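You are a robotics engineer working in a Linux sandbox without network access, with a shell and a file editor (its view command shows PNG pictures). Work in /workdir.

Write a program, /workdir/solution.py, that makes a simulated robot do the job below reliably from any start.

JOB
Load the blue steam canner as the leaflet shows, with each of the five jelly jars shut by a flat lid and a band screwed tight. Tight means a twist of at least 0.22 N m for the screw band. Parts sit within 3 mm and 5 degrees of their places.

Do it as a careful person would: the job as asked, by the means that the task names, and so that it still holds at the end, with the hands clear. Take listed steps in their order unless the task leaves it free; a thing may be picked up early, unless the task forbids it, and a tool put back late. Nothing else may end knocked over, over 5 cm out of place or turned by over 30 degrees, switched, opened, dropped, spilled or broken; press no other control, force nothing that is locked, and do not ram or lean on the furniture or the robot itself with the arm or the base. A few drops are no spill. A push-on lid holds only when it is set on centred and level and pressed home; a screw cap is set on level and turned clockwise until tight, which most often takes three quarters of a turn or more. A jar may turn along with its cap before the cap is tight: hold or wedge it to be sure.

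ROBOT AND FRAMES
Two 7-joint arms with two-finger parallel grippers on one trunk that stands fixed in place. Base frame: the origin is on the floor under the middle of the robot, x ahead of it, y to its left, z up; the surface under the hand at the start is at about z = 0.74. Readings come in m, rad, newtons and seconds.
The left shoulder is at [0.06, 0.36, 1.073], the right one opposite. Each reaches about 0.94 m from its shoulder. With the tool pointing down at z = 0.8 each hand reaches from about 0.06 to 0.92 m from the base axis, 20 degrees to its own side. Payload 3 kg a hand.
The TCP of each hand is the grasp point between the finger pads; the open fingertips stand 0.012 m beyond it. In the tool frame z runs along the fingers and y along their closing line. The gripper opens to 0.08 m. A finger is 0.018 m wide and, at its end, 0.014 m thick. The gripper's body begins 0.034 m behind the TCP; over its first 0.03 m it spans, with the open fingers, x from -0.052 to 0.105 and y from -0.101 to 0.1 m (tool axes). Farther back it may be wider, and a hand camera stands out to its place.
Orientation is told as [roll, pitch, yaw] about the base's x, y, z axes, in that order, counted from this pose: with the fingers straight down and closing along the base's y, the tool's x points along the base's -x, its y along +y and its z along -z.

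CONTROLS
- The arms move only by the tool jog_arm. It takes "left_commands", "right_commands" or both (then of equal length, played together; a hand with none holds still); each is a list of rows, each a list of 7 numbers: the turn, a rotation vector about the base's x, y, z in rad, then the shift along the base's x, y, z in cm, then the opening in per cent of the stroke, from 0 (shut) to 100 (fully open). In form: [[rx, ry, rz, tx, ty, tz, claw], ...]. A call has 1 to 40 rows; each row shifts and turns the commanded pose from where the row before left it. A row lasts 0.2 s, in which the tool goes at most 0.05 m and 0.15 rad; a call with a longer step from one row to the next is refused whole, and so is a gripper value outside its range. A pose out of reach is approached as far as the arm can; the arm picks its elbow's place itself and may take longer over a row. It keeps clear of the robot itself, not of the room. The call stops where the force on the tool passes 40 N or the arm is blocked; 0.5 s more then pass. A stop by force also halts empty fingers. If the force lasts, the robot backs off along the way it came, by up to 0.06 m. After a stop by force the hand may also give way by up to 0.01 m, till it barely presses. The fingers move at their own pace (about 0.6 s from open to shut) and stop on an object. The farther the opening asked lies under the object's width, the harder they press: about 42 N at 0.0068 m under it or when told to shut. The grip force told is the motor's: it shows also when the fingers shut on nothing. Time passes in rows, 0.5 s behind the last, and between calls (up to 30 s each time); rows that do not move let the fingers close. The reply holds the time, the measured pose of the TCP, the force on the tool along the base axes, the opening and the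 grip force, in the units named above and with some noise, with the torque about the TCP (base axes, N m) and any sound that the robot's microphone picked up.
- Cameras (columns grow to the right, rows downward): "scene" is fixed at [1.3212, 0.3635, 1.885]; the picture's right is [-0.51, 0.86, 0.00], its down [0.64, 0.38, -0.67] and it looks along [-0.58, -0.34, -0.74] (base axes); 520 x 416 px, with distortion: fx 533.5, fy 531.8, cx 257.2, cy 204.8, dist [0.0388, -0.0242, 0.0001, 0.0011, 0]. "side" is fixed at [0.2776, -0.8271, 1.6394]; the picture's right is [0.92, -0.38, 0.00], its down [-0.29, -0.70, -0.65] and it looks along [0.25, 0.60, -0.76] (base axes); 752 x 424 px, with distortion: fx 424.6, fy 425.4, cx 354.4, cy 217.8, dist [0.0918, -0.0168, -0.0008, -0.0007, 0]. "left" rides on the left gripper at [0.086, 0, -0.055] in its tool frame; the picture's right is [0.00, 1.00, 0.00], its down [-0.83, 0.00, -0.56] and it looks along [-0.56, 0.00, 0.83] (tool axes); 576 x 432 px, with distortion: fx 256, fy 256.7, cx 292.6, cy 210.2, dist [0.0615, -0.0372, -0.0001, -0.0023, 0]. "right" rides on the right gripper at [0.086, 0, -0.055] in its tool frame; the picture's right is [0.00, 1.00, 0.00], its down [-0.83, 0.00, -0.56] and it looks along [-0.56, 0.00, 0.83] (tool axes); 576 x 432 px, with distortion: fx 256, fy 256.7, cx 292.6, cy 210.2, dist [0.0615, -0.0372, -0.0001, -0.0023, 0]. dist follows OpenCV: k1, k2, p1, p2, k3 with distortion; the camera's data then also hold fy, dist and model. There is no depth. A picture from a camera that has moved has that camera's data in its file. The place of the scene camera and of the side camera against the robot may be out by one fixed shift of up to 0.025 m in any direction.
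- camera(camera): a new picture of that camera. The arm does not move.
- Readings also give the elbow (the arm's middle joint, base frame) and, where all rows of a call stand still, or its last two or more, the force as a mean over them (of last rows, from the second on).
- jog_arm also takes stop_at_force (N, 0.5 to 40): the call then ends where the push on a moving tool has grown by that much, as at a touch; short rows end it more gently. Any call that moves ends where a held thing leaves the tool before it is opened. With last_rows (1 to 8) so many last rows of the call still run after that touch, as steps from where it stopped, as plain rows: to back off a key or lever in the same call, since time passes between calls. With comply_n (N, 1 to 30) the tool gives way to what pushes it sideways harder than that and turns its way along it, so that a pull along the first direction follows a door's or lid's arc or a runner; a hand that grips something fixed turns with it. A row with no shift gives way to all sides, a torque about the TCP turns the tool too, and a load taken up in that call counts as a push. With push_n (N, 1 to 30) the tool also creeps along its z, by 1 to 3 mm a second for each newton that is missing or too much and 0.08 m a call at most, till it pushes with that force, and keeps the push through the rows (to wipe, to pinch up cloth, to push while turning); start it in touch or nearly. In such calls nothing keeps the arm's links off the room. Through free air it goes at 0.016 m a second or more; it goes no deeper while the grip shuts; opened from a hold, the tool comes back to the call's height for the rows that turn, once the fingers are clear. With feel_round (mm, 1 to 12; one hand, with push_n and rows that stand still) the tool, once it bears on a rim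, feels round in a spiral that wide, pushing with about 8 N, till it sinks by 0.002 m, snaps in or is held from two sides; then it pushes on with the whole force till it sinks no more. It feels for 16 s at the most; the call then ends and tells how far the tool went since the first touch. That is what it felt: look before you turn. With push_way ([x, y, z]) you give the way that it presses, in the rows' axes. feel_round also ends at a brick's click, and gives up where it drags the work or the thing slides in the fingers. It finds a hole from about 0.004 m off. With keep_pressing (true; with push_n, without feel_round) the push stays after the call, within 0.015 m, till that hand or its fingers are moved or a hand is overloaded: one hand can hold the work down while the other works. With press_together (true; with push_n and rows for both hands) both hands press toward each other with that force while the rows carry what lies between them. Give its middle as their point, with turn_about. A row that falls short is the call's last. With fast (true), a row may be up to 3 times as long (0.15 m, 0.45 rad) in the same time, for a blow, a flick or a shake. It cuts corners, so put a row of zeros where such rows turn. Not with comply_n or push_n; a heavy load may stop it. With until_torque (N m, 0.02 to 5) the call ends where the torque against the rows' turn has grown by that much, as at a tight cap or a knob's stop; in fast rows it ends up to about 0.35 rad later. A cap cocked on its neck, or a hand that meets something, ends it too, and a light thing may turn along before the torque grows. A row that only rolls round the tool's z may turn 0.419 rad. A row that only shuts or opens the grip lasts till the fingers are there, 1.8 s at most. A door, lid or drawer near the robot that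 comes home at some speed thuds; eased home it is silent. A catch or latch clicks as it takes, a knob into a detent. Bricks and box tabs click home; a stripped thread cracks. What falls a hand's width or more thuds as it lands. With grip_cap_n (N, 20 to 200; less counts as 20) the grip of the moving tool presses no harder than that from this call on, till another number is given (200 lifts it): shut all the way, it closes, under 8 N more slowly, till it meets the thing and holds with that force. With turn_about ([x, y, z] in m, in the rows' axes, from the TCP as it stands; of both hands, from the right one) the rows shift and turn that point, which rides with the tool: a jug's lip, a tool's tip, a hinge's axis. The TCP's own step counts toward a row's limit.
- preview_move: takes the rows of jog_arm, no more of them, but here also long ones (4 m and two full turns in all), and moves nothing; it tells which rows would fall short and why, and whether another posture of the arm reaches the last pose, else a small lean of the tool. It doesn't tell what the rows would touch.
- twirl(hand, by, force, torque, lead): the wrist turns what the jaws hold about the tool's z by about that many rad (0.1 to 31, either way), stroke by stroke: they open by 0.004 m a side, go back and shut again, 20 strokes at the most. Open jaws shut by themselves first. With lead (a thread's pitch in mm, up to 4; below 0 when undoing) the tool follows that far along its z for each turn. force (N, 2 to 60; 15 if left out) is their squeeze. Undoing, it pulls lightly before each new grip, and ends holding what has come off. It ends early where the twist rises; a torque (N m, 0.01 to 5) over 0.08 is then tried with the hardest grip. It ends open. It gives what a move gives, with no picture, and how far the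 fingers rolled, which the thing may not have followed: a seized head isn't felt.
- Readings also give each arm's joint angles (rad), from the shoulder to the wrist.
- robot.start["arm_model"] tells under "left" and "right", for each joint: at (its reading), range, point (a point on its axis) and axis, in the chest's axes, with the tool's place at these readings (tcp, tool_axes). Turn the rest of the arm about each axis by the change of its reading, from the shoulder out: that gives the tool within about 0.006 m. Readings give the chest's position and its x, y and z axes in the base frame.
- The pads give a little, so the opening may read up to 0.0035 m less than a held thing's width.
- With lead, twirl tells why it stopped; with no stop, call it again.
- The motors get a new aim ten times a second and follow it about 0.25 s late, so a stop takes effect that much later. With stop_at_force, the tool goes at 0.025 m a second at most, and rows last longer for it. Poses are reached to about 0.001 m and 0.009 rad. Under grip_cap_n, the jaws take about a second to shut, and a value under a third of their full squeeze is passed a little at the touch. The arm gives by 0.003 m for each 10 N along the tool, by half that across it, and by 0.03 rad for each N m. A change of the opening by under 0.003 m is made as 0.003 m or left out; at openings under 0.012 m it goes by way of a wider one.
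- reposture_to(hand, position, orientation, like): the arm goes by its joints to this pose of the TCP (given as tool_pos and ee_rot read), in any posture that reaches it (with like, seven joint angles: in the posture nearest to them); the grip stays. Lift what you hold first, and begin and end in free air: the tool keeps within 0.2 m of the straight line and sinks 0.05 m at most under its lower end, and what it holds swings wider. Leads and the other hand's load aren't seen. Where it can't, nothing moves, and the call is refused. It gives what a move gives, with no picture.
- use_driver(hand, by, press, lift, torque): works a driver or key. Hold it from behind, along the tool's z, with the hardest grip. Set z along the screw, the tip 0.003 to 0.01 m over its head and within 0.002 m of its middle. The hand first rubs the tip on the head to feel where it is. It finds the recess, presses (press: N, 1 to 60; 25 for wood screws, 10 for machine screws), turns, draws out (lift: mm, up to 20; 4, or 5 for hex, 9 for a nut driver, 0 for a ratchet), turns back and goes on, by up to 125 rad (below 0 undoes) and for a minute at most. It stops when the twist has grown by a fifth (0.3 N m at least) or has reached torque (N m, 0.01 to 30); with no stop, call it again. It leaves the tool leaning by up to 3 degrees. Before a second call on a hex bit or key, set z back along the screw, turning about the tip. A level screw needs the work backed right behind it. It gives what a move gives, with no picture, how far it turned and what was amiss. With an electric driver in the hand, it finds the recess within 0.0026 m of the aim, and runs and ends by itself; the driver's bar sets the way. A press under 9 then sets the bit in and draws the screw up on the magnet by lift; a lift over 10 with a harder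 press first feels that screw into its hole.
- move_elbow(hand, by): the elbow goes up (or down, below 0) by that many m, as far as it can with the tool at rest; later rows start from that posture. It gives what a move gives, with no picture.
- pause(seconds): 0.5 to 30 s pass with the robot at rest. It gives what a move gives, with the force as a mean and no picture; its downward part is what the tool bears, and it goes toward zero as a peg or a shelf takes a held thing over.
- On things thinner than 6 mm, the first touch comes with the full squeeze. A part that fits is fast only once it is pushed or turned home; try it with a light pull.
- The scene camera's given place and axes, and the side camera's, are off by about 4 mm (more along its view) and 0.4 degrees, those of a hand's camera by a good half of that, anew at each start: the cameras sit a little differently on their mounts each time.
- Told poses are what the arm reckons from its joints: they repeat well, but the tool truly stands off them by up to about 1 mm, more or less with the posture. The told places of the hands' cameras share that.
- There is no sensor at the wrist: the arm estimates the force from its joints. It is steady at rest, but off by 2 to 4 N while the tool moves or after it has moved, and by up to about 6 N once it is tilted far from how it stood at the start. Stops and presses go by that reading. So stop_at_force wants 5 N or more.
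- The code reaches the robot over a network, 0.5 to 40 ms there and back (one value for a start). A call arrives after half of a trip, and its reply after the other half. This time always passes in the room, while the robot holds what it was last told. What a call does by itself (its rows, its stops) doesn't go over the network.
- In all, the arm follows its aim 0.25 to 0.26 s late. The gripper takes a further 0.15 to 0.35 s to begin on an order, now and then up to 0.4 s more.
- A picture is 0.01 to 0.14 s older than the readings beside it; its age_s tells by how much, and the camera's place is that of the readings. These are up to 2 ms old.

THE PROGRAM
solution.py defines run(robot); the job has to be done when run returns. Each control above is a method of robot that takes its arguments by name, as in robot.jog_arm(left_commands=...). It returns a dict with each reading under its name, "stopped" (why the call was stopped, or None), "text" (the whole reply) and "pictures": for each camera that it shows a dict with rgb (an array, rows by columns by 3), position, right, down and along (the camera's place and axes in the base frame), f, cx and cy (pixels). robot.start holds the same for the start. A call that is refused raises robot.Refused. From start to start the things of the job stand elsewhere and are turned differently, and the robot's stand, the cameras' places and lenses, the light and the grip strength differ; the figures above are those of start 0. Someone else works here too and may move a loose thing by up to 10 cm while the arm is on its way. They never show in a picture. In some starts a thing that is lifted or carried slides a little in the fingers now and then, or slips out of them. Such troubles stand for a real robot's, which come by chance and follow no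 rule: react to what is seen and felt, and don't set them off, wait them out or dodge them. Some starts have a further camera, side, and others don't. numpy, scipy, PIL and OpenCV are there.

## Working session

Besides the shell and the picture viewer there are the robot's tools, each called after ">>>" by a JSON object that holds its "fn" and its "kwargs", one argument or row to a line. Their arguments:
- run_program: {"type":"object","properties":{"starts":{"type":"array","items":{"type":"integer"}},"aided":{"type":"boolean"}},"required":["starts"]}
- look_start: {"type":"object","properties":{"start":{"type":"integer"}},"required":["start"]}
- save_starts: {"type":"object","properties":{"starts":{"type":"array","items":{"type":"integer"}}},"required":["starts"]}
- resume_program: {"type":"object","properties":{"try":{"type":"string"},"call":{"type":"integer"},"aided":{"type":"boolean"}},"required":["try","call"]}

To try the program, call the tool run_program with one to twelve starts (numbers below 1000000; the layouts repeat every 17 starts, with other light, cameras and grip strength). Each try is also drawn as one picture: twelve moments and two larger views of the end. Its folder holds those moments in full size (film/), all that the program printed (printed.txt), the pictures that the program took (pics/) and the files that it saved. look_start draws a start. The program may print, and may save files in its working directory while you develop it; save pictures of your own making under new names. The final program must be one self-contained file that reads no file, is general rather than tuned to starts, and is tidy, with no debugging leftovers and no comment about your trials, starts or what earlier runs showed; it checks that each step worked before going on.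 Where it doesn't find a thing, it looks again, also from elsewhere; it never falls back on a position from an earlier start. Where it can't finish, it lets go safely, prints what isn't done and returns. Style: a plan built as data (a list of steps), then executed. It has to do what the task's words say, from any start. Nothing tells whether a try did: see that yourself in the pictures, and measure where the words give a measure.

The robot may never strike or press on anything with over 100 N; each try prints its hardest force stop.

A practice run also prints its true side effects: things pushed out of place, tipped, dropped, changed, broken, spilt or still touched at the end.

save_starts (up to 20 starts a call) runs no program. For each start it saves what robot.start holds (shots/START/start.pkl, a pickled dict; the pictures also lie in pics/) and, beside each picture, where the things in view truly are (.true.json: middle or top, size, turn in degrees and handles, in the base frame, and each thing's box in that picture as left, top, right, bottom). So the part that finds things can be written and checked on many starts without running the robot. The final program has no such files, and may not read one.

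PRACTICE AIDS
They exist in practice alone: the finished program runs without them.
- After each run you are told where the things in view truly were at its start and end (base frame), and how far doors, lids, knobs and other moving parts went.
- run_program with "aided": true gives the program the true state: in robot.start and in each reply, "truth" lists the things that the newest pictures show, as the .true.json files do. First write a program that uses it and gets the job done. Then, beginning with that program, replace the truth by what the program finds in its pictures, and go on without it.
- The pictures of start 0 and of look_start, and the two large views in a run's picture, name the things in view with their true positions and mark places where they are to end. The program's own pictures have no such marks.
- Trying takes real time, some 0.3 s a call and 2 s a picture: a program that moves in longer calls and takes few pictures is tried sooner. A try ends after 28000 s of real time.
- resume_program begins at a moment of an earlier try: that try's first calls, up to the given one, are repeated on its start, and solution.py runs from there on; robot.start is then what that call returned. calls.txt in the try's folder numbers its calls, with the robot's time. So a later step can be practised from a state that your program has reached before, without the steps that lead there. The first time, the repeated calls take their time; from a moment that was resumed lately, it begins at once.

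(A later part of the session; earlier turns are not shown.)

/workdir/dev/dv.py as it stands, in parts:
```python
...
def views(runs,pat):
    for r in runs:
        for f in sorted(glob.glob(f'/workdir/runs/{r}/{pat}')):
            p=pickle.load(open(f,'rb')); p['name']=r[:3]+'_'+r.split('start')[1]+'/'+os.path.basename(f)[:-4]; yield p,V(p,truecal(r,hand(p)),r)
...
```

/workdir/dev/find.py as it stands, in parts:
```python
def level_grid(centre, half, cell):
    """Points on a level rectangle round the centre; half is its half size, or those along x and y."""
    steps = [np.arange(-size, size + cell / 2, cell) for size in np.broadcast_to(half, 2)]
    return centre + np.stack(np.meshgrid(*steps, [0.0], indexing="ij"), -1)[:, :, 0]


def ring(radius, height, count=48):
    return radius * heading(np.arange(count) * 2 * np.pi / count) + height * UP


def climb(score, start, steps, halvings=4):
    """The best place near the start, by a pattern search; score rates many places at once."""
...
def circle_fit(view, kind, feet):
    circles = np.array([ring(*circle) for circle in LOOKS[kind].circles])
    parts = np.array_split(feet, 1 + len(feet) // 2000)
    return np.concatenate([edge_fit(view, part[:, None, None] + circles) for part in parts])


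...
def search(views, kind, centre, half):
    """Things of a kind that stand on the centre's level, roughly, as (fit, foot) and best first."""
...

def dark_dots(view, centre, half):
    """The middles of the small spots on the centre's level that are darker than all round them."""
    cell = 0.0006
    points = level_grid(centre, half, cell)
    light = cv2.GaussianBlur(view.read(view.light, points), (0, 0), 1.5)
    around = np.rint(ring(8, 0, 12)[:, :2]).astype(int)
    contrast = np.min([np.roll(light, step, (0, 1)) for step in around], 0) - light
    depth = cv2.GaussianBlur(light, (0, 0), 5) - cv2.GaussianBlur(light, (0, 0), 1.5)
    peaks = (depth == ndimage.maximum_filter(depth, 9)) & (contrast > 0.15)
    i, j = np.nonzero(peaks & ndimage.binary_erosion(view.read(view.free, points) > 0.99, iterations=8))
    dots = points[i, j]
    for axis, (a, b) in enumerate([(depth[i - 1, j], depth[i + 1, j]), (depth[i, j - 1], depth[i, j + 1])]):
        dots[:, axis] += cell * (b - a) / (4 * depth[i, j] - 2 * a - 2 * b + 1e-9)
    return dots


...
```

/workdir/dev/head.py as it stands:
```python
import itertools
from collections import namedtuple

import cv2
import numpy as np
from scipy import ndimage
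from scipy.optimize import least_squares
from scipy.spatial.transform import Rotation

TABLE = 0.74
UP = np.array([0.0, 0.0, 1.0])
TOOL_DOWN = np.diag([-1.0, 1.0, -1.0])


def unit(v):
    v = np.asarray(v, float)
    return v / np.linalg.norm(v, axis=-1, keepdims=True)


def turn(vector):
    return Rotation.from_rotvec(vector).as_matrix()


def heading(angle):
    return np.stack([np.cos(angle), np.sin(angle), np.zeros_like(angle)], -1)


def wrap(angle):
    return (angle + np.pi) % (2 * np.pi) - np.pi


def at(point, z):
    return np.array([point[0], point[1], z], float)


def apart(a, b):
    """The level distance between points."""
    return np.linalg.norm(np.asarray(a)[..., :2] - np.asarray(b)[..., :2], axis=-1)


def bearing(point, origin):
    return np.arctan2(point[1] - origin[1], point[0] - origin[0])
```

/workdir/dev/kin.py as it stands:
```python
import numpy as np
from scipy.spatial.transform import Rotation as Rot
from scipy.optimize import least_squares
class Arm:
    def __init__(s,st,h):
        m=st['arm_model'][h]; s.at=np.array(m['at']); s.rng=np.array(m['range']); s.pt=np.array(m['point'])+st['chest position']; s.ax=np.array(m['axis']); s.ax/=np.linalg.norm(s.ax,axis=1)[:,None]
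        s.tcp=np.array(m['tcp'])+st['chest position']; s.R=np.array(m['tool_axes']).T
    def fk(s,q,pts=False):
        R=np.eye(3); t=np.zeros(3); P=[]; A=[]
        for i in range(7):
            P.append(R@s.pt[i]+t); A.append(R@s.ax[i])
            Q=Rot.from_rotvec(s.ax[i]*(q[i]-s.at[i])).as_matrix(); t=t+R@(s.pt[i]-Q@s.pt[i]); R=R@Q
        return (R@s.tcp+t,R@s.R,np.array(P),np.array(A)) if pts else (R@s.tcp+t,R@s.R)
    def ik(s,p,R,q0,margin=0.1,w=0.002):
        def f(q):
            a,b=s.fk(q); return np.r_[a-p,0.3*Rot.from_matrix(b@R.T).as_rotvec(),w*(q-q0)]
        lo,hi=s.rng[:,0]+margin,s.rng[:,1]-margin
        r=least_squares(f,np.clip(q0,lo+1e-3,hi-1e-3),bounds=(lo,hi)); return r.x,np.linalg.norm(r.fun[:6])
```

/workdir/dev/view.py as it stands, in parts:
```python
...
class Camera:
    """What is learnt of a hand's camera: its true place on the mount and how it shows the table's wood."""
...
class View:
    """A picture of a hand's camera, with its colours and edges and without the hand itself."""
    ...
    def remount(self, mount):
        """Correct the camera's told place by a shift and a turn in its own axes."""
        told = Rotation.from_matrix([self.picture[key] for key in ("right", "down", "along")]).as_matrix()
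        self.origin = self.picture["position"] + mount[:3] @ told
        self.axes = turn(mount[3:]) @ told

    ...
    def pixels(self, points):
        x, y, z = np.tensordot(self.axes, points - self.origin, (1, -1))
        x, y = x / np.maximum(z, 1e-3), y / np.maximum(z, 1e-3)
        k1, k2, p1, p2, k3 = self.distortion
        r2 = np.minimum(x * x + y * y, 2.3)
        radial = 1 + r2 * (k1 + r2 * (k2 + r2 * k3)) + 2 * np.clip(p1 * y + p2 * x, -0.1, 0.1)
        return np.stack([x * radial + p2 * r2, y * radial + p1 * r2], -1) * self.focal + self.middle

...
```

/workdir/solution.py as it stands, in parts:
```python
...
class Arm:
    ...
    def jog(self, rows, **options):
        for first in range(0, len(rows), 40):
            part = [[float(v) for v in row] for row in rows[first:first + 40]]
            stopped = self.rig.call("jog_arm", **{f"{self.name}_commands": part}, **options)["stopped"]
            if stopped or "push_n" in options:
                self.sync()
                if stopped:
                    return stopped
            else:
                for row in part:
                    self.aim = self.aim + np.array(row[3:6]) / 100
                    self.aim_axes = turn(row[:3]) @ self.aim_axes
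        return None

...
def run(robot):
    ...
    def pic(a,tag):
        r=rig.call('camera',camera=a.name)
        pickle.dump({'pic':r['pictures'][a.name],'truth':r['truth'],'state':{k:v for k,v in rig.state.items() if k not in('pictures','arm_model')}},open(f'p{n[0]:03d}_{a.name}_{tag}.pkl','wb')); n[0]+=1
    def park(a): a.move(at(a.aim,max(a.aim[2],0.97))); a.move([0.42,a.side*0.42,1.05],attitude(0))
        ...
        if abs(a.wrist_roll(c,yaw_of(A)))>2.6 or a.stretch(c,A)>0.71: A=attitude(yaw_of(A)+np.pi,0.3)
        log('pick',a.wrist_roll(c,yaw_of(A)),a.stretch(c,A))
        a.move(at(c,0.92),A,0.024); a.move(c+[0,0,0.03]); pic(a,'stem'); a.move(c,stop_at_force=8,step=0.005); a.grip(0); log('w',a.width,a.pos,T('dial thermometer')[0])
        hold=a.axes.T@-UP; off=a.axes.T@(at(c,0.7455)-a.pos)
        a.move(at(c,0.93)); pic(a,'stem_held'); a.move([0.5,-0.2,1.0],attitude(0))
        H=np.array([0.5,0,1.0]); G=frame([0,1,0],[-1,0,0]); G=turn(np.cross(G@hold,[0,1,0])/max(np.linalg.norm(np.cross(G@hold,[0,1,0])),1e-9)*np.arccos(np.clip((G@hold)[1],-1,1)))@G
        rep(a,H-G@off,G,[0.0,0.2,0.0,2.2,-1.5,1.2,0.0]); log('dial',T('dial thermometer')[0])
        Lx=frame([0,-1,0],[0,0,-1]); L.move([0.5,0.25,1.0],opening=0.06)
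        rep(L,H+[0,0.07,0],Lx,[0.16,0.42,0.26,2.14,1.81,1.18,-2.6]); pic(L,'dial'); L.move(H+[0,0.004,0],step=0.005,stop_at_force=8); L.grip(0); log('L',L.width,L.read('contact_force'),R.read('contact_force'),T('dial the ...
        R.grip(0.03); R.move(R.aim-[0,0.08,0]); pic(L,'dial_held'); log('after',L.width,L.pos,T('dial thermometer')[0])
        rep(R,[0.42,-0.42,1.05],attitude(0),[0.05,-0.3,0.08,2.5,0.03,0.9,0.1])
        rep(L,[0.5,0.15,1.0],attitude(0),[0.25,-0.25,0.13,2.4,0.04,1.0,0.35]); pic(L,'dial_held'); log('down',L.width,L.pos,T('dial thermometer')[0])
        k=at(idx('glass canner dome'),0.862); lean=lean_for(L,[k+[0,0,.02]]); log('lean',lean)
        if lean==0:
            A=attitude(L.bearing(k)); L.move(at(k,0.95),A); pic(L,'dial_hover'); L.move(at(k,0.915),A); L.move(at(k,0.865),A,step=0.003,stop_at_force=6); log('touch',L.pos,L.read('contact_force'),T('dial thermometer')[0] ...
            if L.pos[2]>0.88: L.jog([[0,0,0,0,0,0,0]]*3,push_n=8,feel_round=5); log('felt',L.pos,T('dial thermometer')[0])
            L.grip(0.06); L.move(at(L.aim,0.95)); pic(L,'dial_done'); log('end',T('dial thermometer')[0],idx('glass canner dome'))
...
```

View /workdir/v/a.png

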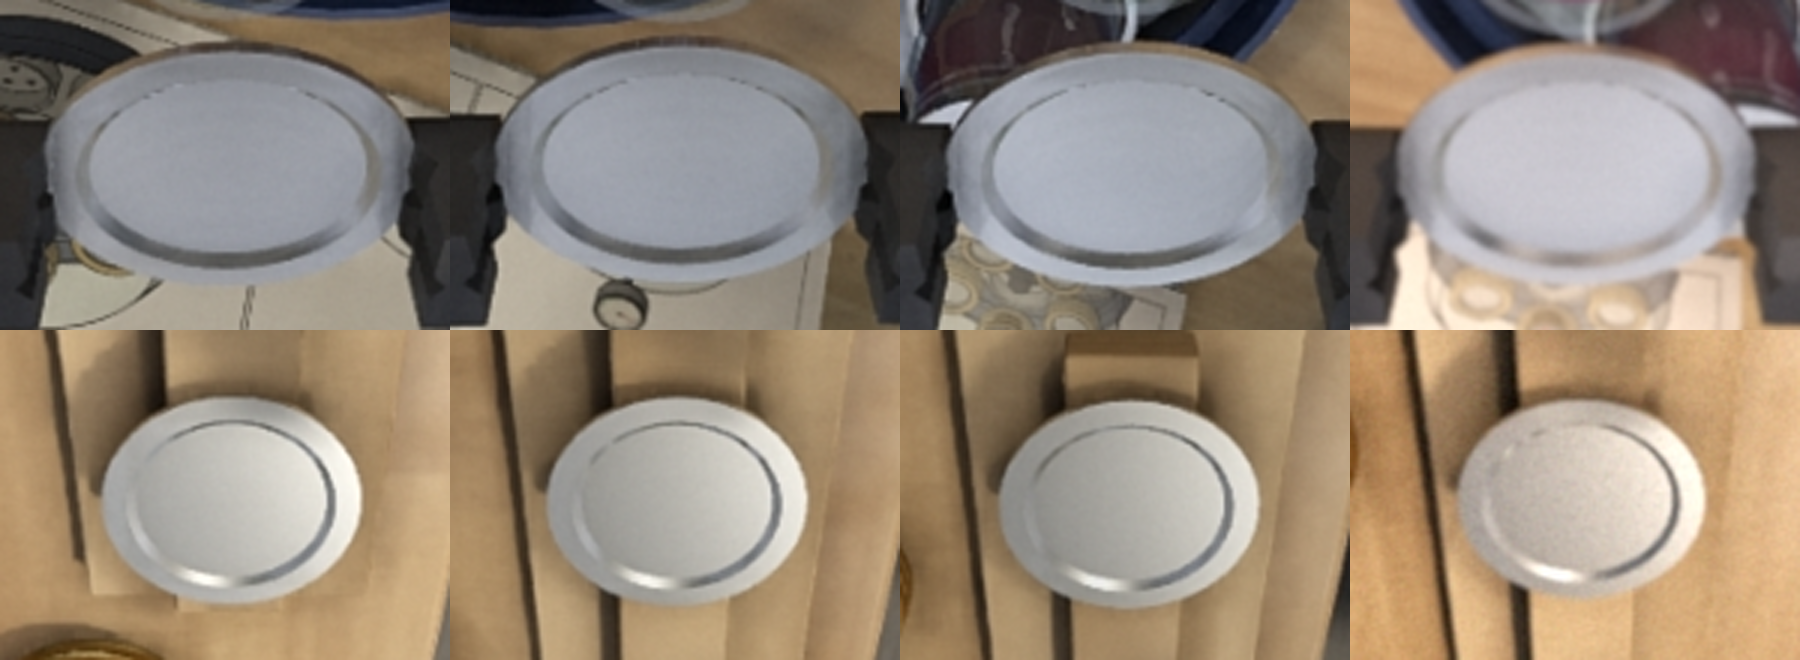

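```bash
cd /workdir/dev; cp motion.py motion_old.py
python3 - <<'E'
s=open('find.py').read()
s=s[:s.index('def dark_dots')]
s+='''def locate(view, kind, near, half, rise=0.0):
    """The foot of the thing within half of a point, or None; with rise, its height may differ by that much."""
    look = LOOKS[kind]

    def score(feet):
        return circle_fit(view, kind, feet) - 8 * abs(feet[:, 2] - near[2])

    feet = level_grid(near, half, 0.001).reshape(-1, 3)
    feet = np.concatenate([feet + z * UP for z in np.arange(-rise, rise + 0.001, 0.002)])
    fit, foot = max((climb(score, feet[index], [0.0005, 0.0005, 0.0005 * (rise > 0)])
                     for index in np.argsort(-score(feet))[:3]), key=lambda one: one[0])
    probe = foot + ring(*look.probe)
    coloured = view.read(view.colours[look.colour], probe).sum() > look.share * view.read(view.free, probe).sum()
    return foot if fit > look.fit and coloured else None


def dark_dots(view, centre, half):
    """The middles of the small spots on the centre's level that are darker than all round them."""
    cell = 0.0006
    points = level_grid(centre, half, cell)
    light = cv2.GaussianBlur(view.read(view.light, points), (0, 0), 1.5)
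    around = np.rint(ring(8, 0, 12)[:, :2]).astype(int)
    contrast = np.min([np.roll(light, step, (0, 1)) for step in around], 0) - light
    depth = cv2.GaussianBlur(light, (0, 0), 5) - cv2.GaussianBlur(light, (0, 0), 1.5)
    peaks = (depth == ndimage.maximum_filter(depth, 9)) & (contrast > 0.15)
    i, j = np.nonzero(peaks & ndimage.binary_erosion(view.read(view.free, points) > 0.99, iterations=8))
    dots = points[i, j]
    for axis, (a, b) in enumerate([(depth[i - 1, j], depth[i + 1, j]), (depth[i, j - 1], depth[i, j + 1])]):
        dots[:, axis] += cell * (b - a) / (4 * depth[i, j] - 2 * a - 2 * b + 1e-9)
    return dots


def pocket_floors(foot, yaw):
    return foot + POCKET_RADIUS * heading(yaw + np.radians(np.arange(0, 360, 72))) + PLATE * UP


def rack_holes(foot, yaw):
    """The rack's steam holes: seven in each of the five pockets."""
    rosette = np.r_[[[0, 0, 0]], HOLE_RADIUS * heading(yaw + np.radians(np.arange(18, 378, 60)))]
    return (pocket_floors(foot, yaw)[:, None] + rosette).reshape(-1, 3)


def match_holes(view, foot, yaws):
    """Steam holes in view of a rack near this foot: its best yaw, the holes' places and their numbers."""
    dots = dark_dots(view, foot + PLATE * UP, 0.1)
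    best = (0.0, yaws[0], dots[:0], np.zeros(0, int))
    for yaw in yaws:
        gaps = dots[:, None] - rack_holes(foot, yaw)
        for shift in gaps[np.linalg.norm(gaps, axis=2) < 0.009][::2]:
            misses = apart(gaps, shift)
            score, near = np.exp(-(misses.min(1) / 0.0015) ** 2).sum(), misses.min(1) < 0.0025
            if score > best[0]:
                best = (score, yaw, dots[near], misses.argmin(1)[near])
    return best[1:]


def calibrate(views, foot):
    """From several views of the rack: the camera's place on its mount and the rack's foot and yaw, or None."""
    matches = [match_holes(view, foot, np.radians(np.arange(0, 360, 3))) for view in views]
    seen = [(view, view.pixels(dots), holes) for view, (_, dots, holes) in zip(views, matches) if len(holes) >= 9]
    if len(seen) < 2:
        return None

    def misses(guess):
        places = rack_holes(at(guess[6:], foot[2]), guess[8])
        for view in views:
            view.remount(guess[:6])
        errors = [(view.pixels(places[holes]) - uv).ravel() for view, uv, holes in seen]
        return np.concatenate(errors + [guess[:3] / 0.006, guess[3:6] / 0.008])

    yaw = max(matches, key=lambda one: len(one[2]))[0]
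    fit = least_squares(misses, np.r_[np.zeros(6), foot[:2], yaw], loss="soft_l1", f_scale=0.7, x_scale=0.001)
    return (fit.x[:6], at(fit.x[6:], foot[2]), fit.x[8]) if np.percentile(abs(fit.fun), 80) < 1.0 else None
'''
open('find.py','w').write(s)
E
cat > consts.py <<'E'

# A finger from its tip to its root: z in the tool's axes, then its inner and outer face from the jaw's opening.
FINGER = [(0.012, -0.001, 0.015), (-0.010, 0.0, 0.018), (-0.030, 0.006, 0.030), (-0.045, 0.0, 0.036)]
POCKET_RADIUS, HOLE_RADIUS, PLATE = 0.060, 0.016, 0.011
DIAL_RADIUS, DIAL_HALF, STEM_RADIUS, STEM_TIP = 0.020, 0.0055, 0.003, 0.0415
RAIL = 0.758
CRUISE, HIGH = 0.895, 0.935

# How a round thing looks: its edges as circles (radius, height over its foot) and how well they must fit,
# then a circle on it, its colour there and the share of the circle that must show it.
Look = namedtuple("Look", "circles fit probe colour share")
LOOKS = {
    "pan": Look([(0.110, 0.0375), (0.1045, 0.0375), (0.0963, 0.026)], 0.12, (0.106, 0.035), "blue", 0.1),
    "rack": Look([(0.0936, 0.011), (0.011, 0.060)], 0.2, (0.080, 0.011), "metal", 0.3),
    "knob": Look([(0.011, 0.060)], 0.25, (0.006, 0.060), "black", 0.3),
    "jar": Look([(0.0193, 0.058), (0.0222, 0.058), (0.0193, 0.051)], 0.2, (0.009, 0.055), "jelly", 0.5),
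    "lid": Look([(0.023, 0.003), (0.023, 0.0028), (0.0186, 0.003)], 0.25, (0.012, 0.002), "metal", 0.5),
    "band": Look([(0.0182, 0.013), (0.0258, 0.013)], 0.25, (0.022, 0.013), "gold", 0.4),
    "dome": Look([(0.018, 0.094), (0.0053, 0.094), (0.018, 0.080)], 0.25, (0.012, 0.094), "black", 0.0),
    "block": Look([(0.0036, 0.027)], 0.1, (0.0, 0.027), "spot", 0.0),
}

# How a part is handled: how many there are, the height of the grip over its foot, its width there, the jaws'
# opening round it, how far the hand may lean, and the height of its foot when it sits in the canner.
Part = namedtuple("Part", "count grip width opening lean seat")
PARTS = {
    "rack": Part(1, 0.056, 0.0215, 0.040, 0.55, 0.744),
    "jar": Part(5, 0.045, 0.051, 0.064, 0.45, 0.755),
    "lid": Part(5, 0.0105, 0.044, 0.058, 0.0, 0.8115),
    "band": Part(5, 0.015, 0.050, 0.062, 0.0, 0.8076),
    "dome": Part(1, 0.087, 0.0355, 0.056, 0.55, 0.768),
}

# The room that a thing takes, as rings round its foot: inner radius, outer radius, height.
SHAPES = {
    "pan": [(0.095, 0.111, 0.038)],
    "rack": [(-1, 0.094, 0.024), (-1, 0.011, 0.062)],
    "jar": [(-1, 0.026, 0.061)],
    "lid": [(-1, 0.023, 0.003)],
    "band": [(-1, 0.026, 0.013)],
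    "dome": [(-1, 0.103, 0.055), (-1, 0.085, 0.068), (-1, 0.05, 0.076), (-1, 0.018, 0.094)],
    "block": [(-1, 0.034, 0.027)],
    "rail": [(-1, 0.012, 0.0)],
    "meter": [(-1, 0.032, 0.052)],
}
E
cat > motion.py <<'E'


class Trouble(Exception):
    """A step went wrong and has to be looked at again."""


def require(condition, trouble):
    if not condition:
        raise Trouble(trouble)


def attitude(yaw, lean=0.0):
    """Tool axes: turned by yaw, the fingers leaning by lean towards the side away from the camera."""
    return turn(np.multiply.outer(yaw, UP)) @ turn([0, -lean, 0]) @ TOOL_DOWN


def yaw_of(axes):
    """The turn about the vertical that is left of these tool axes once they are set upright."""
    _, _, z, w = Rotation.from_matrix(axes @ TOOL_DOWN).as_quat()
    return wrap(2 * np.arctan2(z, w))


def hand_outline(opening):
    """Points on the fingers and the gripper's body, in the tool's axes."""
    z, inner, outer = np.array(FINGER[2::-1]).T
    fingers = [(x, side * (opening / 2 + np.interp(level, z, face)), level) for level in np.linspace(z[0], z[-1], 7)
               for face in (inner, outer) for x in (-0.009, 0.0, 0.009) for side in (-1, 1)]
    body = level_grid([0, 0, -0.034], (0.03, 0.1), 0.02).reshape(-1, 3)
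    mount = level_grid([0.027, 0, -0.034], (0.08, 0.03), 0.02).reshape(-1, 3)
    return np.concatenate([fingers, body, mount, mount[:4] - 0.04 * UP, mount[-4:] - 0.04 * UP])


# What a hand holds: its kind, its foot in the tool's axes, and the hand's pose where it was taken.
Hold = namedtuple("Hold", "kind foot origin axes")


class Arm:
    """One arm with its gripper and camera. Both arms share the robot's newest readings."""

    def __init__(self, robot, readings, name):
        self.robot, self.readings, self.name = robot, readings, name
        self.side = 1.0 if name == "left" else -1.0
        self.shoulder = np.add(readings["arm_model"][name]["point"][0], readings["chest position"])
        self.camera, self.hold, self.opening = Camera(), None, self.width

    def read(self, key):
        return np.array(self.readings[f"{self.name}_{key}"], float)

    pos = property(lambda self: self.read("tool_pos"))
    width = property(lambda self: float(self.read("width")))
    axes = property(lambda self: Rotation.from_euler("xyz", self.read("ee_rot")).as_matrix() @ TOOL_DOWN)

    def call(self, control, **arguments):
        reply = getattr(self.robot, control)(**arguments)
        self.readings.update(reply)
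        return reply

    def easy_yaw(self, point):
        """The yaw at which the last joint is in the middle of its range."""
        return bearing(point, self.shoulder) - self.side * np.pi / 4

    def stretch(self, point, axes):
        """The distance from the shoulder to the wrist."""
        fingers = axes[..., 2]
        flange = point - 0.207 * fingers - self.shoulder
        along = (flange * fingers).sum(-1, keepdims=True)
        return np.hypot(along[..., 0], np.linalg.norm(flange - along * fingers, axis=-1) - 0.088)

    def within_reach(self, point, axes):
        """The point, drawn in towards the shoulder as far as the arm needs it."""
        while self.stretch(point, axes) > 0.704 and apart(point, self.shoulder) > 0.5:
            point = point - 0.002 * heading(bearing(point, self.shoulder))
        return point

    def row(self, spin=(0, 0, 0), shift=(0, 0, 0)):
        return [*map(float, spin), *(100 * float(value) for value in shift), min(100.0, self.opening / 0.0008)]

    def rows(self, poses, step):
        """Rows through these poses that keep the last joint within its range."""
        rows, poses = [], [(self.pos, self.axes), *poses]
        for ends in zip(poses, poses[1:]):
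            yaws = [self.easy_yaw(point) + wrap(yaw_of(axes) - self.easy_yaw(point)) for point, axes in ends]
            first, last = (turn(-yaw * UP) @ axes for yaw, (_, axes) in zip(yaws, ends))
            tip, way = Rotation.from_matrix(last @ first.T).as_rotvec(), ends[1][0] - ends[0][0]
            count = int(max(np.linalg.norm(way) / step, np.hypot(yaws[1] - yaws[0], np.linalg.norm(tip)) / 0.14)) + 1
            path = turn(np.outer(np.linspace(*yaws, count + 1), UP)) @ turn(np.linspace(0, tip, count + 1))
            rows += [self.row(Rotation.from_matrix(b @ a.T).as_rotvec(), way / count) for a, b in zip(path, path[1:])]
        return rows

    def jog(self, rows, **options):
        """Play the rows; returns why they were stopped, if they were."""
        for first in range(0, len(rows), 40):
            stopped = self.call("jog_arm", **{f"{self.name}_commands": rows[first:first + 40]}, **options)["stopped"]
            if stopped:
                return stopped
        return None

    def follow(self, poses, step=0.045):
        """Go through these poses in free air and come to rest."""
        stopped = self.jog(self.rows(poses, step) + [self.row()] * 2)
        require(not stopped, f"the {self.name} arm was {stopped}")

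    def move(self, point, axes=None, step=0.045):
        self.follow([(point, self.axes if axes is None else axes)], step)

    def align(self, point, axes):
        """Go to a pose, then take out what the arm fell short by."""
        self.move(point, axes)
        if np.linalg.norm(self.pos - point) > 0.0003:
            self.move(point, axes)
        require(np.linalg.norm(self.pos - point) < 0.003, f"the {self.name} arm doesn't reach there")

    def creep(self, point, step=0.005, force=7):
        """Go slowly towards a point until something is touched; returns the way that is left."""
        self.jog(self.rows([(point, self.axes)], step), stop_at_force=force)
        return np.linalg.norm(self.pos - point)

    def grip(self, opening):
        self.opening = opening
        self.jog([self.row()])

    def holds(self, width):
        return abs(self.width - width) < 0.004

    def look(self):
        picture = self.call("camera", camera=self.name)["pictures"][self.name]
        return View(picture, self.camera, self.pos, self.axes, self.width)
E
cat > job.py <<'E'


class Job:
    """What is known of the table and the canner, and the steps of the work."""

    def __init__(self, robot):
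        readings = dict(robot.start)
        self.left, self.right = Arm(robot, readings, "left"), Arm(robot, readings, "right")
        self.pan = None
        self.rack, self.rack_yaw = None, None
        self.pockets = ["empty"] * 5
        self.jars = np.zeros((5, 3))
        self.dome = None
        self.meter = None
        self.missing = {kind: part.count for kind, part in PARTS.items()}
        self.table = {kind: [] for kind in SHAPES}
        self.calibrated = set()
        self.views = []

    # Getting about

    def other(self, arm):
        return self.right if arm is self.left else self.left

    def travel(self, arm, point, axes):
        """Up, in from the leaflet and the edge of the reach, across while turning, out and down."""
        height = max(point[2], HIGH if self.dome is not None or arm.hold and arm.hold.kind == "dome" else CRUISE)

        def inside(end):
            end = at(end, max(height, end[2]))
            end[0] = min(end[0], np.inf if self.pan is None else self.pan[0] + 0.02)
            return end - max(0.0, apart(end, arm.shoulder) - 0.70) * heading(bearing(end, arm.shoulder))

        poses = [(at(arm.pos, max(height, arm.pos[2])), arm.axes)]
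        if apart(point, arm.pos) > 0.04 or Rotation.from_matrix(axes @ arm.axes.T).magnitude() > 0.2:
            poses += [(inside(arm.pos), arm.axes), (inside(point), axes)]
        poses += [(at(point, height), axes)]
        arm.follow([(arm.within_reach(*pose), pose[1]) for pose in poses] + [(point, axes)])

    def park(self, arm):
        point = np.array([0.42, arm.side * 0.42, 1.05])
        if np.linalg.norm(arm.pos - point) > 0.02:
            self.travel(arm, point, attitude(0))

    def arm_for(self, point, usual):
        """The usual arm, unless only the other one gets there; the idle one is taken out of the way."""
        arm = min((usual, self.other(usual)), key=lambda one: max(0.86, apart(point, one.shoulder)))
        self.park(self.other(arm))
        return arm

    def obstacles(self, spare):
        """Rings (x, y, inner radius, outer radius, top) for everything but the thing at the spared point."""
        things = [(kind, foot) for kind, feet in self.table.items() for foot in feet]
        things += [("jar", foot) for foot, state in zip(self.jars, self.pockets) if state != "empty"]
        things += [(kind, foot) for kind, foot in (("rack", self.rack), ("dome", self.dome)) if foot is not None]
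        things = [(kind, foot) for kind, foot in things if apart(foot, spare) > 0.012] + [("pan", self.pan)]
        rings = [(*foot[:2], *radii, foot[2] + top) for kind, foot in things for *radii, top in SHAPES[kind]]
        return np.array([one for one in rings if apart(one, spare) < one[3] + 0.15] + [(0, 0, -1, 9, TABLE - 0.001)])

    def awkwardness(self, arm, point, yaws, lean, opening):
        """How badly the hand fits at the point with each of the yaws; infinite where it can't."""
        axes = attitude(yaws, lean)
        hand = point + hand_outline(opening) @ axes.swapaxes(1, 2)
        rings = self.obstacles(point)
        away = apart(hand[:, :, None], rings)
        gaps = np.maximum(np.maximum(away - rings[:, 3], rings[:, 2] - away), hand[..., 2:] - rings[:, 4]).min(1)
        x, y, z = np.moveaxis(hand - self.pan, -1, 0)
        leaflet = ((x - 0.15 - 0.36 * z) * (abs(y) < 0.3)).max(1).clip(0)
        roll = abs(wrap(yaws - arm.easy_yaw(point)))
        stretch = np.maximum(arm.stretch(point, axes), arm.stretch(point + 0.04 * UP, axes))
        cost = ((1 - gaps / 0.012).clip(0) ** 2).sum(1) + 15 * leaflet + 0.01 * roll ** 2 + lean ** 2
        cost += 20 * (stretch - 0.69).clip(0)
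        return np.where((gaps.min(1) > -0.002) & (roll < 2.55) & (stretch < 0.706), cost, np.inf)

    def choose(self, arm, points, opening, most):
        """One lean, and a yaw for each of the points, with which the hand fits best."""
        yaws, options = np.radians(np.arange(-180, 180, 6)), []
        for lean in np.linspace(-most, most, 2 * round(most / 0.07) + 1):
            costs = np.array([self.awkwardness(arm, point, yaws, lean, opening) for point in points])
            options.append((costs.min(1).sum(), lean, yaws[costs.argmin(1)]))
        cost, lean, best = min(options, key=lambda one: one[0])
        require(np.isfinite(cost), f"the {arm.name} hand has no room or reach there")
        return [attitude(yaw, lean) for yaw in best]

    # Looking

    def look_at(self, arm, point, roll, height, aside=0.0):
        yaw = arm.easy_yaw(point) + roll
        self.travel(arm, arm.within_reach(at(point, height) + aside * heading(yaw), attitude(yaw)), attitude(yaw))
        return arm.look()

    def sight(self, arm, kind, near, half=0.012):
        foot = locate(arm.look(), kind, near, half)
        require(foot is not None, f"the {kind} isn't where it was")
        return foot

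    def survey(self):
        """Find the pan and all that still stands on the table."""
        self.views = []
        for arm in (self.left, self.right):
            self.park(self.other(arm))
            self.travel(arm, np.array([0.5, arm.side * 0.28, 1.06]), attitude(0, -0.26))
            self.views.append(arm.look())
        for arm in (self.right, self.left):
            self.find_pan()
            self.park(self.other(arm))
            x, y, _ = self.pan
            for point, lean in (((x - 0.2, y + arm.side * 0.1), -0.2), ((min(x - 0.02, 0.7), y + arm.side * 0.33), -0.1)):
                self.travel(arm, at(point, 1.06), attitude(0, lean))
                self.views.append(arm.look())
        self.find_pan()
        for kind, count in self.missing.items():
            self.table[kind] = self.find_loose(kind, count)
        self.table["block"] = self.find_loose("block", 1)
        if not self.table["rail"]:
            pairs = itertools.combinations(self.table["lid"], 2)
            self.table["rail"] = [point for a, b in pairs if apart(a, b) < 0.07 for point in np.linspace(1.5 * a - 0.5 * b, 1.5 * b - 0.5 * a, 9)]

    def find_pan(self):
        found = search(self.views, "pan", np.array([0.68, 0.0, TABLE]), 0.32)
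        require(found, "the pan isn't in view")
        self.move_pan(found[0][1], 0.008)

    def move_pan(self, foot, slack=0.0):
        """Note where the pan is seen; what it holds goes along when it has really moved."""
        if self.pan is not None and apart(foot, self.pan) > 0.008 and self.rack is not None:
            self.rack, self.jars = self.rack + foot - self.pan, self.jars + foot - self.pan
            self.dome = None if self.dome is None else at(foot, self.dome[2])
        if self.pan is None or apart(foot, self.pan) > slack:
            self.pan = foot

    def find_loose(self, kind, count):
        levels = (RAIL, TABLE) if kind == "lid" else (TABLE,)
        found = [one for z in levels if count for one in search(self.views, kind, at(self.pan, z), (0.32, 0.66))]
        feet = []
        for _, foot in sorted(found, key=lambda one: -one[0]):
            if apart(foot, self.pan) > 0.115 and all(apart(foot, other) > 0.04 for other in feet):
                feet.append(foot)
        return feet[:count]

    def calibrate_camera(self, arm):
        """Learn the true place of the hand's camera from three views of the rack's steam holes."""
        foot = self.next_loose("rack", arm) if self.rack is None else self.rack
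        self.park(self.other(arm))
        found = calibrate([self.look_at(arm, foot, arm.side * roll, 0.88) for roll in (2, 0, -2)], foot)
        require(found, "the rack's holes aren't clear")
        arm.camera.mount, foot, self.rack_yaw = found
        if self.rack is None:
            self.table["rack"] = [foot]
        else:
            self.rack = foot

    def next_loose(self, kind, arm):
        require(self.table[kind], f"no {kind} is in view")
        return min(self.table[kind], key=lambda foot: apart(foot, arm.shoulder))

    # Taking and setting down

    def approach(self, arm, kind, foot, axes, opening):
        """Hover close over a thing; returns its foot once two looks agree on it."""
        arm.opening, top = opening, LOOKS[kind].circles[-1 if kind == "rack" else 0][1]
        self.travel(arm, arm.within_reach(at(foot, max(CRUISE, foot[2] + top + 0.06)), axes), axes)
        first = self.sight(arm, kind, foot, 0.02)
        require(apart(first, foot) < 0.012, f"the {kind} has moved")
        arm.move(first + (top + 0.026) * UP, axes)
        foot = self.sight(arm, kind, first)
        require(apart(first, foot) < 0.004, f"the {kind} is moving")
        arm.align(foot + (top + 0.022) * UP, axes)
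        return foot

    def grasp(self, arm, kind, point, width):
        require(arm.creep(point) < 0.003, f"the hand met something on its way to the {kind}")
        arm.grip(0.0)
        require(arm.holds(width), f"the {kind} isn't properly between the fingers")

    def take(self, arm, kind, near, axes):
        part = PARTS[kind]
        foot = self.approach(arm, kind, near, axes, part.opening)
        self.grasp(arm, kind, foot + part.grip * UP, part.width)
        arm.hold = Hold(kind, (foot - arm.pos) @ arm.axes, arm.pos, axes)
        self.table[kind] = [other for other in self.table[kind] if other is not near]
        arm.move(arm.pos + 0.015 * UP, axes, step=0.008)
        require(arm.holds(part.width), f"the {kind} slipped out")

    def lower(self, arm, seat, axes, hover, depth, aim):
        """Set what the hand holds on its seat, which aim finds in a view; depth is how far it goes in."""
        kind = arm.hold.kind
        self.travel(arm, arm.within_reach(seat - axes @ arm.hold.foot + hover * UP, axes), axes)
        for _ in range(3):
            require(arm.width > 0.01, f"the {kind} slipped out")
            view = arm.look()
            held = locate(view, kind, arm.pos + arm.axes @ arm.hold.foot, 0.006, rise=0.008)
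            if held is not None:
                arm.hold = arm.hold._replace(foot=(held - arm.pos) @ arm.axes)
            seat, above = aim(view), arm.pos
            point = seat - axes @ arm.hold.foot
            arm.align(point + (depth + 0.005) * UP, axes)
            arm.creep(point - 0.004 * UP, step=0.002, force=6)
            if arm.pos[2] - point[2] < max(0.003, depth / 2):
                return seat
            arm.move(at(arm.pos, above[2]), axes)
        raise Trouble(f"the {kind} doesn't go into its place")

    def release(self, arm, opening, rise=0.05):
        arm.grip(opening)
        arm.hold = None
        arm.move(arm.pos + 0.02 * UP, step=0.01)
        arm.move(arm.within_reach(arm.pos + (rise - 0.02) * UP, arm.axes))

    def let_go(self):
        """Put back whatever is held, then take both hands clear."""
        for arm in sorted((self.left, self.right), key=lambda one: one.hold is not None):
            if arm.hold and arm.width > 0.003:
                self.travel(arm, arm.hold.origin + 0.025 * UP, arm.hold.axes)
                arm.creep(arm.hold.origin - 0.001 * UP, step=0.003)
            arm.hold = None
            if arm.opening == 0:
                arm.grip(min(0.08, arm.width + 0.012))
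            arm.move(arm.pos - 0.04 * (arm.axes[:, 2] if arm.axes[2, 2] > -0.6 else -UP), step=0.01)
            self.park(arm)

    # The rack

    def load_rack(self):
        foot = self.next_loose("rack", self.right)
        arm, part = self.arm_for(foot, self.right), PARTS["rack"]
        self.move_pan(self.sight_pan(arm))
        seat = at(self.pan, part.seat)
        pick, place = self.choose(arm, [foot + part.grip * UP, seat + part.grip * UP], part.opening, part.lean)
        self.take(arm, "rack", foot, pick)
        self.lower(arm, seat, place, 0.05, 0.03, lambda view: self.confirm_pan(view, part.seat))
        self.release(arm, part.opening, 0.07)
        self.rack, self.missing["rack"] = seat, 0
        self.rack = self.sight(arm, "rack", seat)

    def sight_pan(self, arm):
        feet = [locate(self.look_at(arm, self.pan, roll, HIGH), "pan", self.pan, 0.015) for roll in (0.8, -0.8)]
        require(all(foot is not None for foot in feet) and apart(*feet) < 0.004, "the pan isn't where it was")
        return np.mean(feet, 0)

    def confirm_pan(self, view, z):
        foot = locate(view, "pan", self.pan, 0.012)
        require(foot is not None and apart(foot, self.pan) < 0.007, "the pan isn't where it was")
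        return at(self.pan, z)

    def serve(self, arm, state, reach):
        """The next pocket in this state; the rack is turned first if none of them is within the reach."""
        due = np.array([one == state for one in self.pockets])

        def distances(angle):
            return np.where(due, apart(pocket_floors(self.rack, self.rack_yaw + angle), arm.shoulder), np.inf)

        if distances(0).min() > reach:
            self.turn_rack(max(np.radians(np.arange(-180, 180, 4)), key=lambda angle: (
                (distances(angle) < reach - 0.004).sum() - 0.1 * abs(angle) - 20 * max(reach - 0.004, distances(angle).min()))))
        return int(np.argmax(np.where(distances(0) <= max(reach, distances(0).min()), distances(0), 0)))

    def turn_rack(self, angle):
        """Turn the rack in the pan by its knob."""
        arm, part = self.arm_for(self.rack, self.right), PARTS["rack"]
        count = int(abs(angle) / 1.3) + 1
        for stroke in [angle / count] * count:
            point, yaws, options = self.rack + (part.grip + 0.002) * UP, np.radians(np.arange(-180, 180, 6)), []
            for lean in np.linspace(-0.24, 0.24, 9):
                ends = yaws + stroke
                free = (arm.stretch(point, attitude(ends, lean)) < 0.706) & (abs(wrap(yaws - arm.easy_yaw(point)) + stroke) < 2.55)
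                costs = np.where(free, self.awkwardness(arm, point, yaws, lean, 0.030), np.inf)
                options.append((costs.min(), yaws[costs.argmin()], lean))
            cost, yaw, lean = min(options)
            require(np.isfinite(cost), "the hand has no room at the rack's knob")
            foot = self.approach(arm, "knob", self.rack, attitude(yaw, lean), 0.030)
            self.grasp(arm, "knob", at(foot, point[2]), part.width)
            steps = np.linspace(0, 1, 20)[1:]
            way = at(self.pan - foot, 0).clip(-0.002, 0.002)
            try:
                arm.follow([(at(foot, point[2]) + share * way, attitude(yaw + share * stroke, lean)) for share in steps])
            finally:
                turned = wrap(yaw_of(arm.axes) - yaw)
                self.rack, self.rack_yaw = foot + way, self.rack_yaw + turned
                self.jars = self.rack + (self.jars - foot) @ turn(turned * UP).T
            self.release(arm, 0.030)

    # Jars, lids and bands

    def sight_pocket(self, view, pocket):
        yaw, dots, holes = match_holes(view, self.rack, self.rack_yaw + np.radians(np.arange(-9, 10, 1.5)))
        own = holes // 7 == pocket
        require(own.sum() >= 3 or len(holes) >= 10, "the pocket isn't in view")
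        errors = dots - rack_holes(self.rack, yaw)[holes]
        self.rack_yaw = yaw
        return pocket_floors(self.rack, yaw)[pocket] + np.median(errors[own] if own.sum() >= 3 else errors, 0)

    def transfer(self, arm, kind, seat):
        """Take the next part of a kind; returns the hand's attitude for setting it on the seat."""
        part, foot = PARTS[kind], self.next_loose(kind, arm)
        self.park(self.other(arm))
        pick, place = self.choose(arm, [foot + part.grip * UP, seat + part.grip * UP], part.opening, part.lean)
        self.take(arm, kind, foot, pick)
        return place

    def load_jar(self):
        arm = self.left
        pocket = self.serve(arm, "empty", 0.835)
        seat = pocket_floors(self.rack, self.rack_yaw)[pocket]
        axes = self.transfer(arm, "jar", seat)
        seat = self.lower(arm, seat, axes, 0.1, 0.012, lambda view: self.sight_pocket(view, pocket))
        self.release(arm, PARTS["jar"].opening)
        self.jars[pocket] = self.sight(arm, "jar", seat)
        require(apart(self.jars[pocket], seat) < 0.004, "the jar isn't in its pocket")
        self.pockets[pocket] = "jar"
        self.missing["jar"] -= 1

    def sight_top(self, view, kind, pocket, z):
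        foot = locate(view, kind, at(self.jars[pocket], PARTS[kind].seat), 0.01)
        require(foot is not None, f"the {kind} in the rack isn't where it was")
        self.jars[pocket] = at(foot, PARTS["jar"].seat)
        return at(foot, z)

    def load_lid(self):
        arm, part = self.right, PARTS["lid"]
        pocket = self.serve(arm, "jar", 0.785)
        seat = at(self.jars[pocket], part.seat)
        axes = self.transfer(arm, "lid", seat)
        seat = self.lower(arm, seat, axes, 0.045, 0.002, lambda view: self.sight_top(view, "jar", pocket, part.seat))
        self.release(arm, part.opening, 0.04)
        require(apart(self.sight(arm, "lid", seat), seat) < 0.003, "the lid lies askew")
        self.pockets[pocket] = "lid"
        self.missing["lid"] -= 1

    def load_band(self):
        arm, part = self.right, PARTS["band"]
        pocket = self.serve(arm, "lid", 0.785)
        seat = at(self.jars[pocket], part.seat)
        self.transfer(arm, "band", seat)
        axes = attitude(arm.easy_yaw(seat) + 2.35)
        self.lower(arm, seat, axes, 0.05, 0.007, lambda view: self.sight_top(view, "lid", pocket, part.seat))
        self.pockets[pocket] = "band"
        self.missing["band"] -= 1
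        arm.hold = None
        for stroke in range(2):
            if stroke:
                point = arm.pos
                arm.grip(0.058)
                arm.follow([(point + 0.016 * UP, arm.axes), (point + 0.016 * UP, axes)], step=0.008)
                self.grasp(arm, "band", point, part.width)
            arm.jog([arm.row(-0.14 * UP)] * 33, push_n=12, until_torque=0.4)
        self.release(arm, 0.058, 0.03)

    def tighten(self):
        """Lift a jar by its band, hold it with the other hand, twist the band tight and set the jar back."""
        arm, helper, part = self.right, self.left, PARTS["band"]
        pocket = self.pockets.index("band")
        station = np.array([self.pan[0] - 0.17, 0.0, 0.93])
        level, back = attitude(-np.pi / 2, np.pi / 2), np.array([0.0, 1.0, 0.0])
        seat = at(self.jars[pocket], PARTS["jar"].seat)
        axes, = self.choose(arm, [seat + 0.063 * UP], 0.058, 0.0)
        foot = self.approach(arm, "band", seat + 0.048 * UP, axes, 0.060)
        self.grasp(arm, "band", foot + part.grip * UP, part.width)
        arm.hold = Hold("shut jar", (at(foot, seat[2]) - arm.pos) @ arm.axes, arm.pos, axes)
        arm.move(arm.pos + 0.02 * UP, axes, step=0.008)
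        start = attitude(arm.easy_yaw(station) + 1.8)
        self.travel(arm, station + 0.037 * UP, start)
        helper.opening = 0.075
        self.travel(helper, station + 0.09 * back, level)
        helper.align(station + 0.04 * back, level)
        self.grasp(helper, "jar", station, PARTS["jar"].width)
        self.twist(arm, start)
        helper.grip(0.075)
        helper.move(station + 0.1 * back, level, step=0.02)
        self.lower(arm, seat, axes, 0.1, 0.012, lambda view: self.sight_pocket(view, pocket))
        self.release(arm, 0.058)
        self.sight_top(arm.look(), "tight band", pocket, 0)
        self.pockets[pocket] = "tight"

    def twist(self, arm, start):
        """Turn the band clockwise until it resists well over the twist asked for."""
        slack = arm.read("torque")[2]
        for _ in range(4):
            stopped = arm.jog([arm.row(-0.03 * UP, -0.00002 * UP)] * 120, until_torque=0.3)
            if stopped:
                for _ in range(8):
                    arm.call("pause", seconds=1.0)
                    if arm.read("torque")[2] - slack > 0.42:
                        return
                    arm.jog([arm.row(-0.015 * UP)])
            point = arm.pos
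            arm.grip(0.06)
            arm.move(point, start)
            arm.grip(0.0)
        raise Trouble("the band doesn't get tight")

    # The dome and the thermometer

    def load_dome(self):
        arm, part = self.left, PARTS["dome"]
        self.park(self.right)
        self.move_pan(self.sight_pan(arm))
        seat = at(self.pan, part.seat)
        axes = self.transfer(arm, "dome", seat)
        self.lower(arm, seat, axes, 0.07, 0.012, lambda view: self.confirm_pan(view, part.seat))
        self.release(arm, part.opening)
        self.dome, self.missing["dome"] = seat, 0
        self.dome = self.sight(arm, "dome", seat)
E
cat >> consts.py <<'E'
LOOKS["tight band"] = LOOKS["band"]
LOOKS["shut jar"] = LOOKS["band"]._replace(circles=[(0.0182, 0.061), (0.0258, 0.061)], probe=(0.022, 0.061))
PARTS["tight band"] = PARTS["band"]._replace(count=0, seat=0.803)
E
cat > plan.py <<'E'


Step = namedtuple("Step", "name action")


def make_plan(job):
    plan = [
        Step("find the parts", job.survey),
        Step("check the right camera", lambda: job.calibrate_camera(job.right)),
        Step("rack into the pan", job.load_rack),
        Step("check the left camera", lambda: job.calibrate_camera(job.left)),
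    ]
    plan += [Step(f"jar {n} into the rack", job.load_jar) for n in range(1, 6)]
    plan += [Step(f"lid {n} on its jar", job.load_lid) for n in range(1, 6)]
    for n in range(1, 6):
        plan += [Step(f"band {n} on its jar", job.load_band), Step(f"band {n} tight", job.tighten)]
    return plan + [Step("dome on the pan", job.load_dome)]


def carry_out(robot, job, step):
    """Try a step; after trouble, let go, look at the table anew and try again."""
    for attempt in range(4):
        try:
            if attempt:
                job.let_go()
                job.survey()
            step.action()
            return True
        except (Trouble, robot.Refused) as trouble:
            print(f"{step.name}: {trouble}")
    return False


def run(robot):
    job = Job(robot)
    plan = make_plan(job)
    done = list(itertools.takewhile(lambda step: carry_out(robot, job, step), plan))
    try:
        job.let_go()
    except (Trouble, robot.Refused) as trouble:
        print(f"taking the hands clear: {trouble}")
    left = [step.name for step in plan[len(done):]]
    print(f"Not done: {', '.join(left)}." if left else "The canner is loaded.")
E
cat > debug.py <<'E'


# ---- dev only
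import pickle, time, functools, sys
_log = open("log.txt", "w"); _S = {"n": 0, "job": None, "tag": ""}
def LOG(*a):
    j = _S["job"]; print("%6.1f" % (j.left.readings["clock"] if j else 0), *a, file=_log, flush=True)
def _f(v):
    if isinstance(v, Arm): return v.name
    if isinstance(v, np.ndarray) and v.shape == (3, 3): return "A(%.2f,%.2f)" % (yaw_of(v), np.arcsin(np.clip(-v[2, 0], -1, 1)))
    if isinstance(v, (list, tuple)): return "[" + " ".join(_f(x) for x in v) + "]"
    if isinstance(v, np.ndarray): return str(np.round(v, 4))
    if isinstance(v, float): return "%.4f" % v
    if callable(v) or isinstance(v, View): return "_"
    return str(v)
_N = {"pan": "pan", "rack": "rack", "knob": "rack", "jar": "jelly", "shut jar": "jelly", "lid": "sealing", "band": "band", "tight band": "band", "dome": "dome", "meter": "thermo"}
def TRUE(kind, near):
    ts = [t for t in _S["job"].left.readings.get("truth", []) if _N.get(kind, "?") in t["name"]]
    if not ts: return None
    return min(ts, key=lambda t: np.linalg.norm(np.array([*t["centre"][:2], t["foot_top_z"][0]]) - near))
def TS(kind, near):
    t = TRUE(kind, near)
    return "" if not t else "true %s z%.3f yaw %d tilt %d" % (t["centre"][:2], t["foot_top_z"][0], t["yaw"], t["tilt"])
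_init = Job.__init__
def __init(self, robot): _init(self, robot); _S["job"] = self
Job.__init__ = __init
_call = Arm.call
def __call(self, control, **k):
    r = _call(self, control, **k); _S["n"] += 1
    if control == "camera":
        pic = dict(r["pictures"][self.name]); pic["rgb"] = cv2.imencode(".png", pic["rgb"])[1]
        fr = sys._getframe(); names = []
        while fr: names.append(fr.f_code.co_name); fr = fr.f_back
        tag = next((n for n in names if n in ("survey", "calibrate_camera", "approach", "lower", "sight_pan", "search_close", "gauge")), "check")
        pickle.dump({"pic": pic, "truth": r.get("truth"), "mount": self.camera.mount, "wood": self.camera.wood, "hand": self.name, "hold": self.hold and tuple(self.hold),
                     "state": {a: b for a, b in self.readings.items() if a not in ("pictures", "arm_model", "truth")}}, open("c%04d_%s_%s.pkl" % (_S["n"], _S["tag"], tag), "wb"))
    elif r.get("stopped") or "push_n" in k or "until_torque" in k or control == "pause":
        LOG("   #%d" % _S["n"], self.name, control, {a: b for a, b in k.items() if "commands" not in a}, _f(self.pos), "yaw %.2f" % yaw_of(self.axes), "F", self.read("contact_force"), "T", self.read("torque"), "w %.4f" % self.width, (r.get("stopped") or "")[:110])
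    if "sound" in r.get("text", "") or "thud" in r.get("text", "") or "crack" in r.get("text", ""): LOG("   SOUND", [l for l in r["text"].split("\n") if "sound" in l or "thud" in l or "crack" in l])
    return r
Arm.call = __call
_locate = locate
def locate(view, kind, near, half, rise=0.0):
    foot = _locate(view, kind, near, half, rise)
    t = TRUE(kind, near if foot is None else foot); s = ""
    if t and foot is not None: s = "err %s tilt %d" % (((foot - [*t["centre"][:2], t["foot_top_z"][0]]) * 1e3).round(1), t["tilt"])
    LOG("   #%d locate" % _S["n"], kind, "held" if rise else "", "NONE near %s %s" % (_f(near), TS(kind, near)) if foot is None else "%s moved %s fit %.2f %s" % (_f(foot), ((foot - near) * 1e3).round(1), circle_fit(view, kind, foot[None])[0], s))
    return foot
def _wrap(cls, name, after=None):
    f = getattr(cls, name)
    def g(self, *a, **k):
        r = f(self, *a, **k); LOG("  #%d" % _S["n"], name, _f(a), "->", _f(r) if r is not None else "", after(self, *a) if after else ""); return r
    setattr(cls, name, g)
for _n in ("choose", "serve", "turn_rack", "sight_pocket", "find_loose", "sight_pan"): _wrap(Job, _n)
_wrap(Job, "calibrate_camera", lambda j, a: "%s %s yaw %.1f %s" % ((a.camera.mount[:3] * 1e3).round(1), np.degrees(a.camera.mount[3:]).round(2), np.degrees(j.rack_yaw), TS("rack", j.pan)))
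_wrap(Job, "grasp", lambda j, a, k, p, w: "at %s w %.4f %s" % (_f(a.pos), a.width, TS(k, p - 0.02 * UP)))
_wrap(Job, "lower", lambda j, a, s, *r: "at %s left %.1f F %s %s" % (_f(a.pos), 1e3 * (a.pos + a.axes @ a.hold.foot - s)[2], a.read("contact_force"), TS(a.hold.kind, s)))
_wrap(Job, "twist", lambda j, a, s: "%s | %s" % (TS("band", a.pos), TS("jar", a.pos)))
_carry = carry_out
def carry_out(robot, job, step):
    _S["tag"] = step.name.replace(" ", "-")[:8].strip("-"); t = time.process_time(); LOG("STEP #%d" % _S["n"], step.name); r = _carry(robot, job, step); LOG("   cpu %.1f" % (time.process_time() - t)); return r
_print = print
def print(*a, **k):
    if "file" not in k: LOG("PRINT #%d" % _S["n"], *a); _print(" ".join(str(x) for x in a)[:150])
    else: _print(*a, **k)
E
cat > build.sh <<'E'
#!/bin/bash
# build.sh [debug]
cd /workdir/dev
{ cat head.py consts.py; echo; cat view.py; echo; cat find.py motion.py job.py plan.py; [ "$1" = debug ] && cat debug.py; } > ../solution.py
python3 -c "import ast;ast.parse(open('/workdir/solution.py').read())" && wc -l ../solution.py
E
chmod +x build.sh; ./build.sh debug; python3 -m pyflakes ../solution.py 2>&1 | head; cat kin.py | head -40
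```

```text
1022 ../solution.py
python3.13: No module named pyflakes
import numpy as np
from scipy.spatial.transform import Rotation as Rot
from scipy.optimize import least_squares
class Arm:
    def __init__(s,st,h):
        m=st['arm_model'][h]; s.at=np.array(m['at']); s.rng=np.array(m['range']); s.pt=np.array(m['point'])+st['chest position']; s.ax=np.array(m['axis']); s.ax/=np.linalg.norm(s.ax,axis=1)[:,None]
        s.tcp=np.array(m['tcp'])+st['chest position']; s.R=np.array(m['tool_axes']).T
    def fk(s,q,pts=False):
        R=np.eye(3); t=np.zeros(3); P=[]; A=[]
        for i in range(7):
            P.append(R@s.pt[i]+t); A.append(R@s.ax[i])
            Q=Rot.from_rotvec(s.ax[i]*(q[i]-s.at[i])).as_matrix(); t=t+R@(s.pt[i]-Q@s.pt[i]); R=R@Q
        return (R@s.tcp+t,R@s.R,np.array(P),np.array(A)) if pts else (R@s.tcp+t,R@s.R)
    def ik(s,p,R,q0,margin=0.1,w=0.002):
        def f(q):
            a,b=s.fk(q); return np.r_[a-p,0.3*Rot.from_matrix(b@R.T).as_rotvec(),w*(q-q0)]
        lo,hi=s.rng[:,0]+margin,s.rng[:,1]-margin
        r=least_squares(f,np.clip(q0,lo+1e-3,hi-1e-3),bounds=(lo,hi)); return r.x,np.linalg.norm(r.fun[:6])
```

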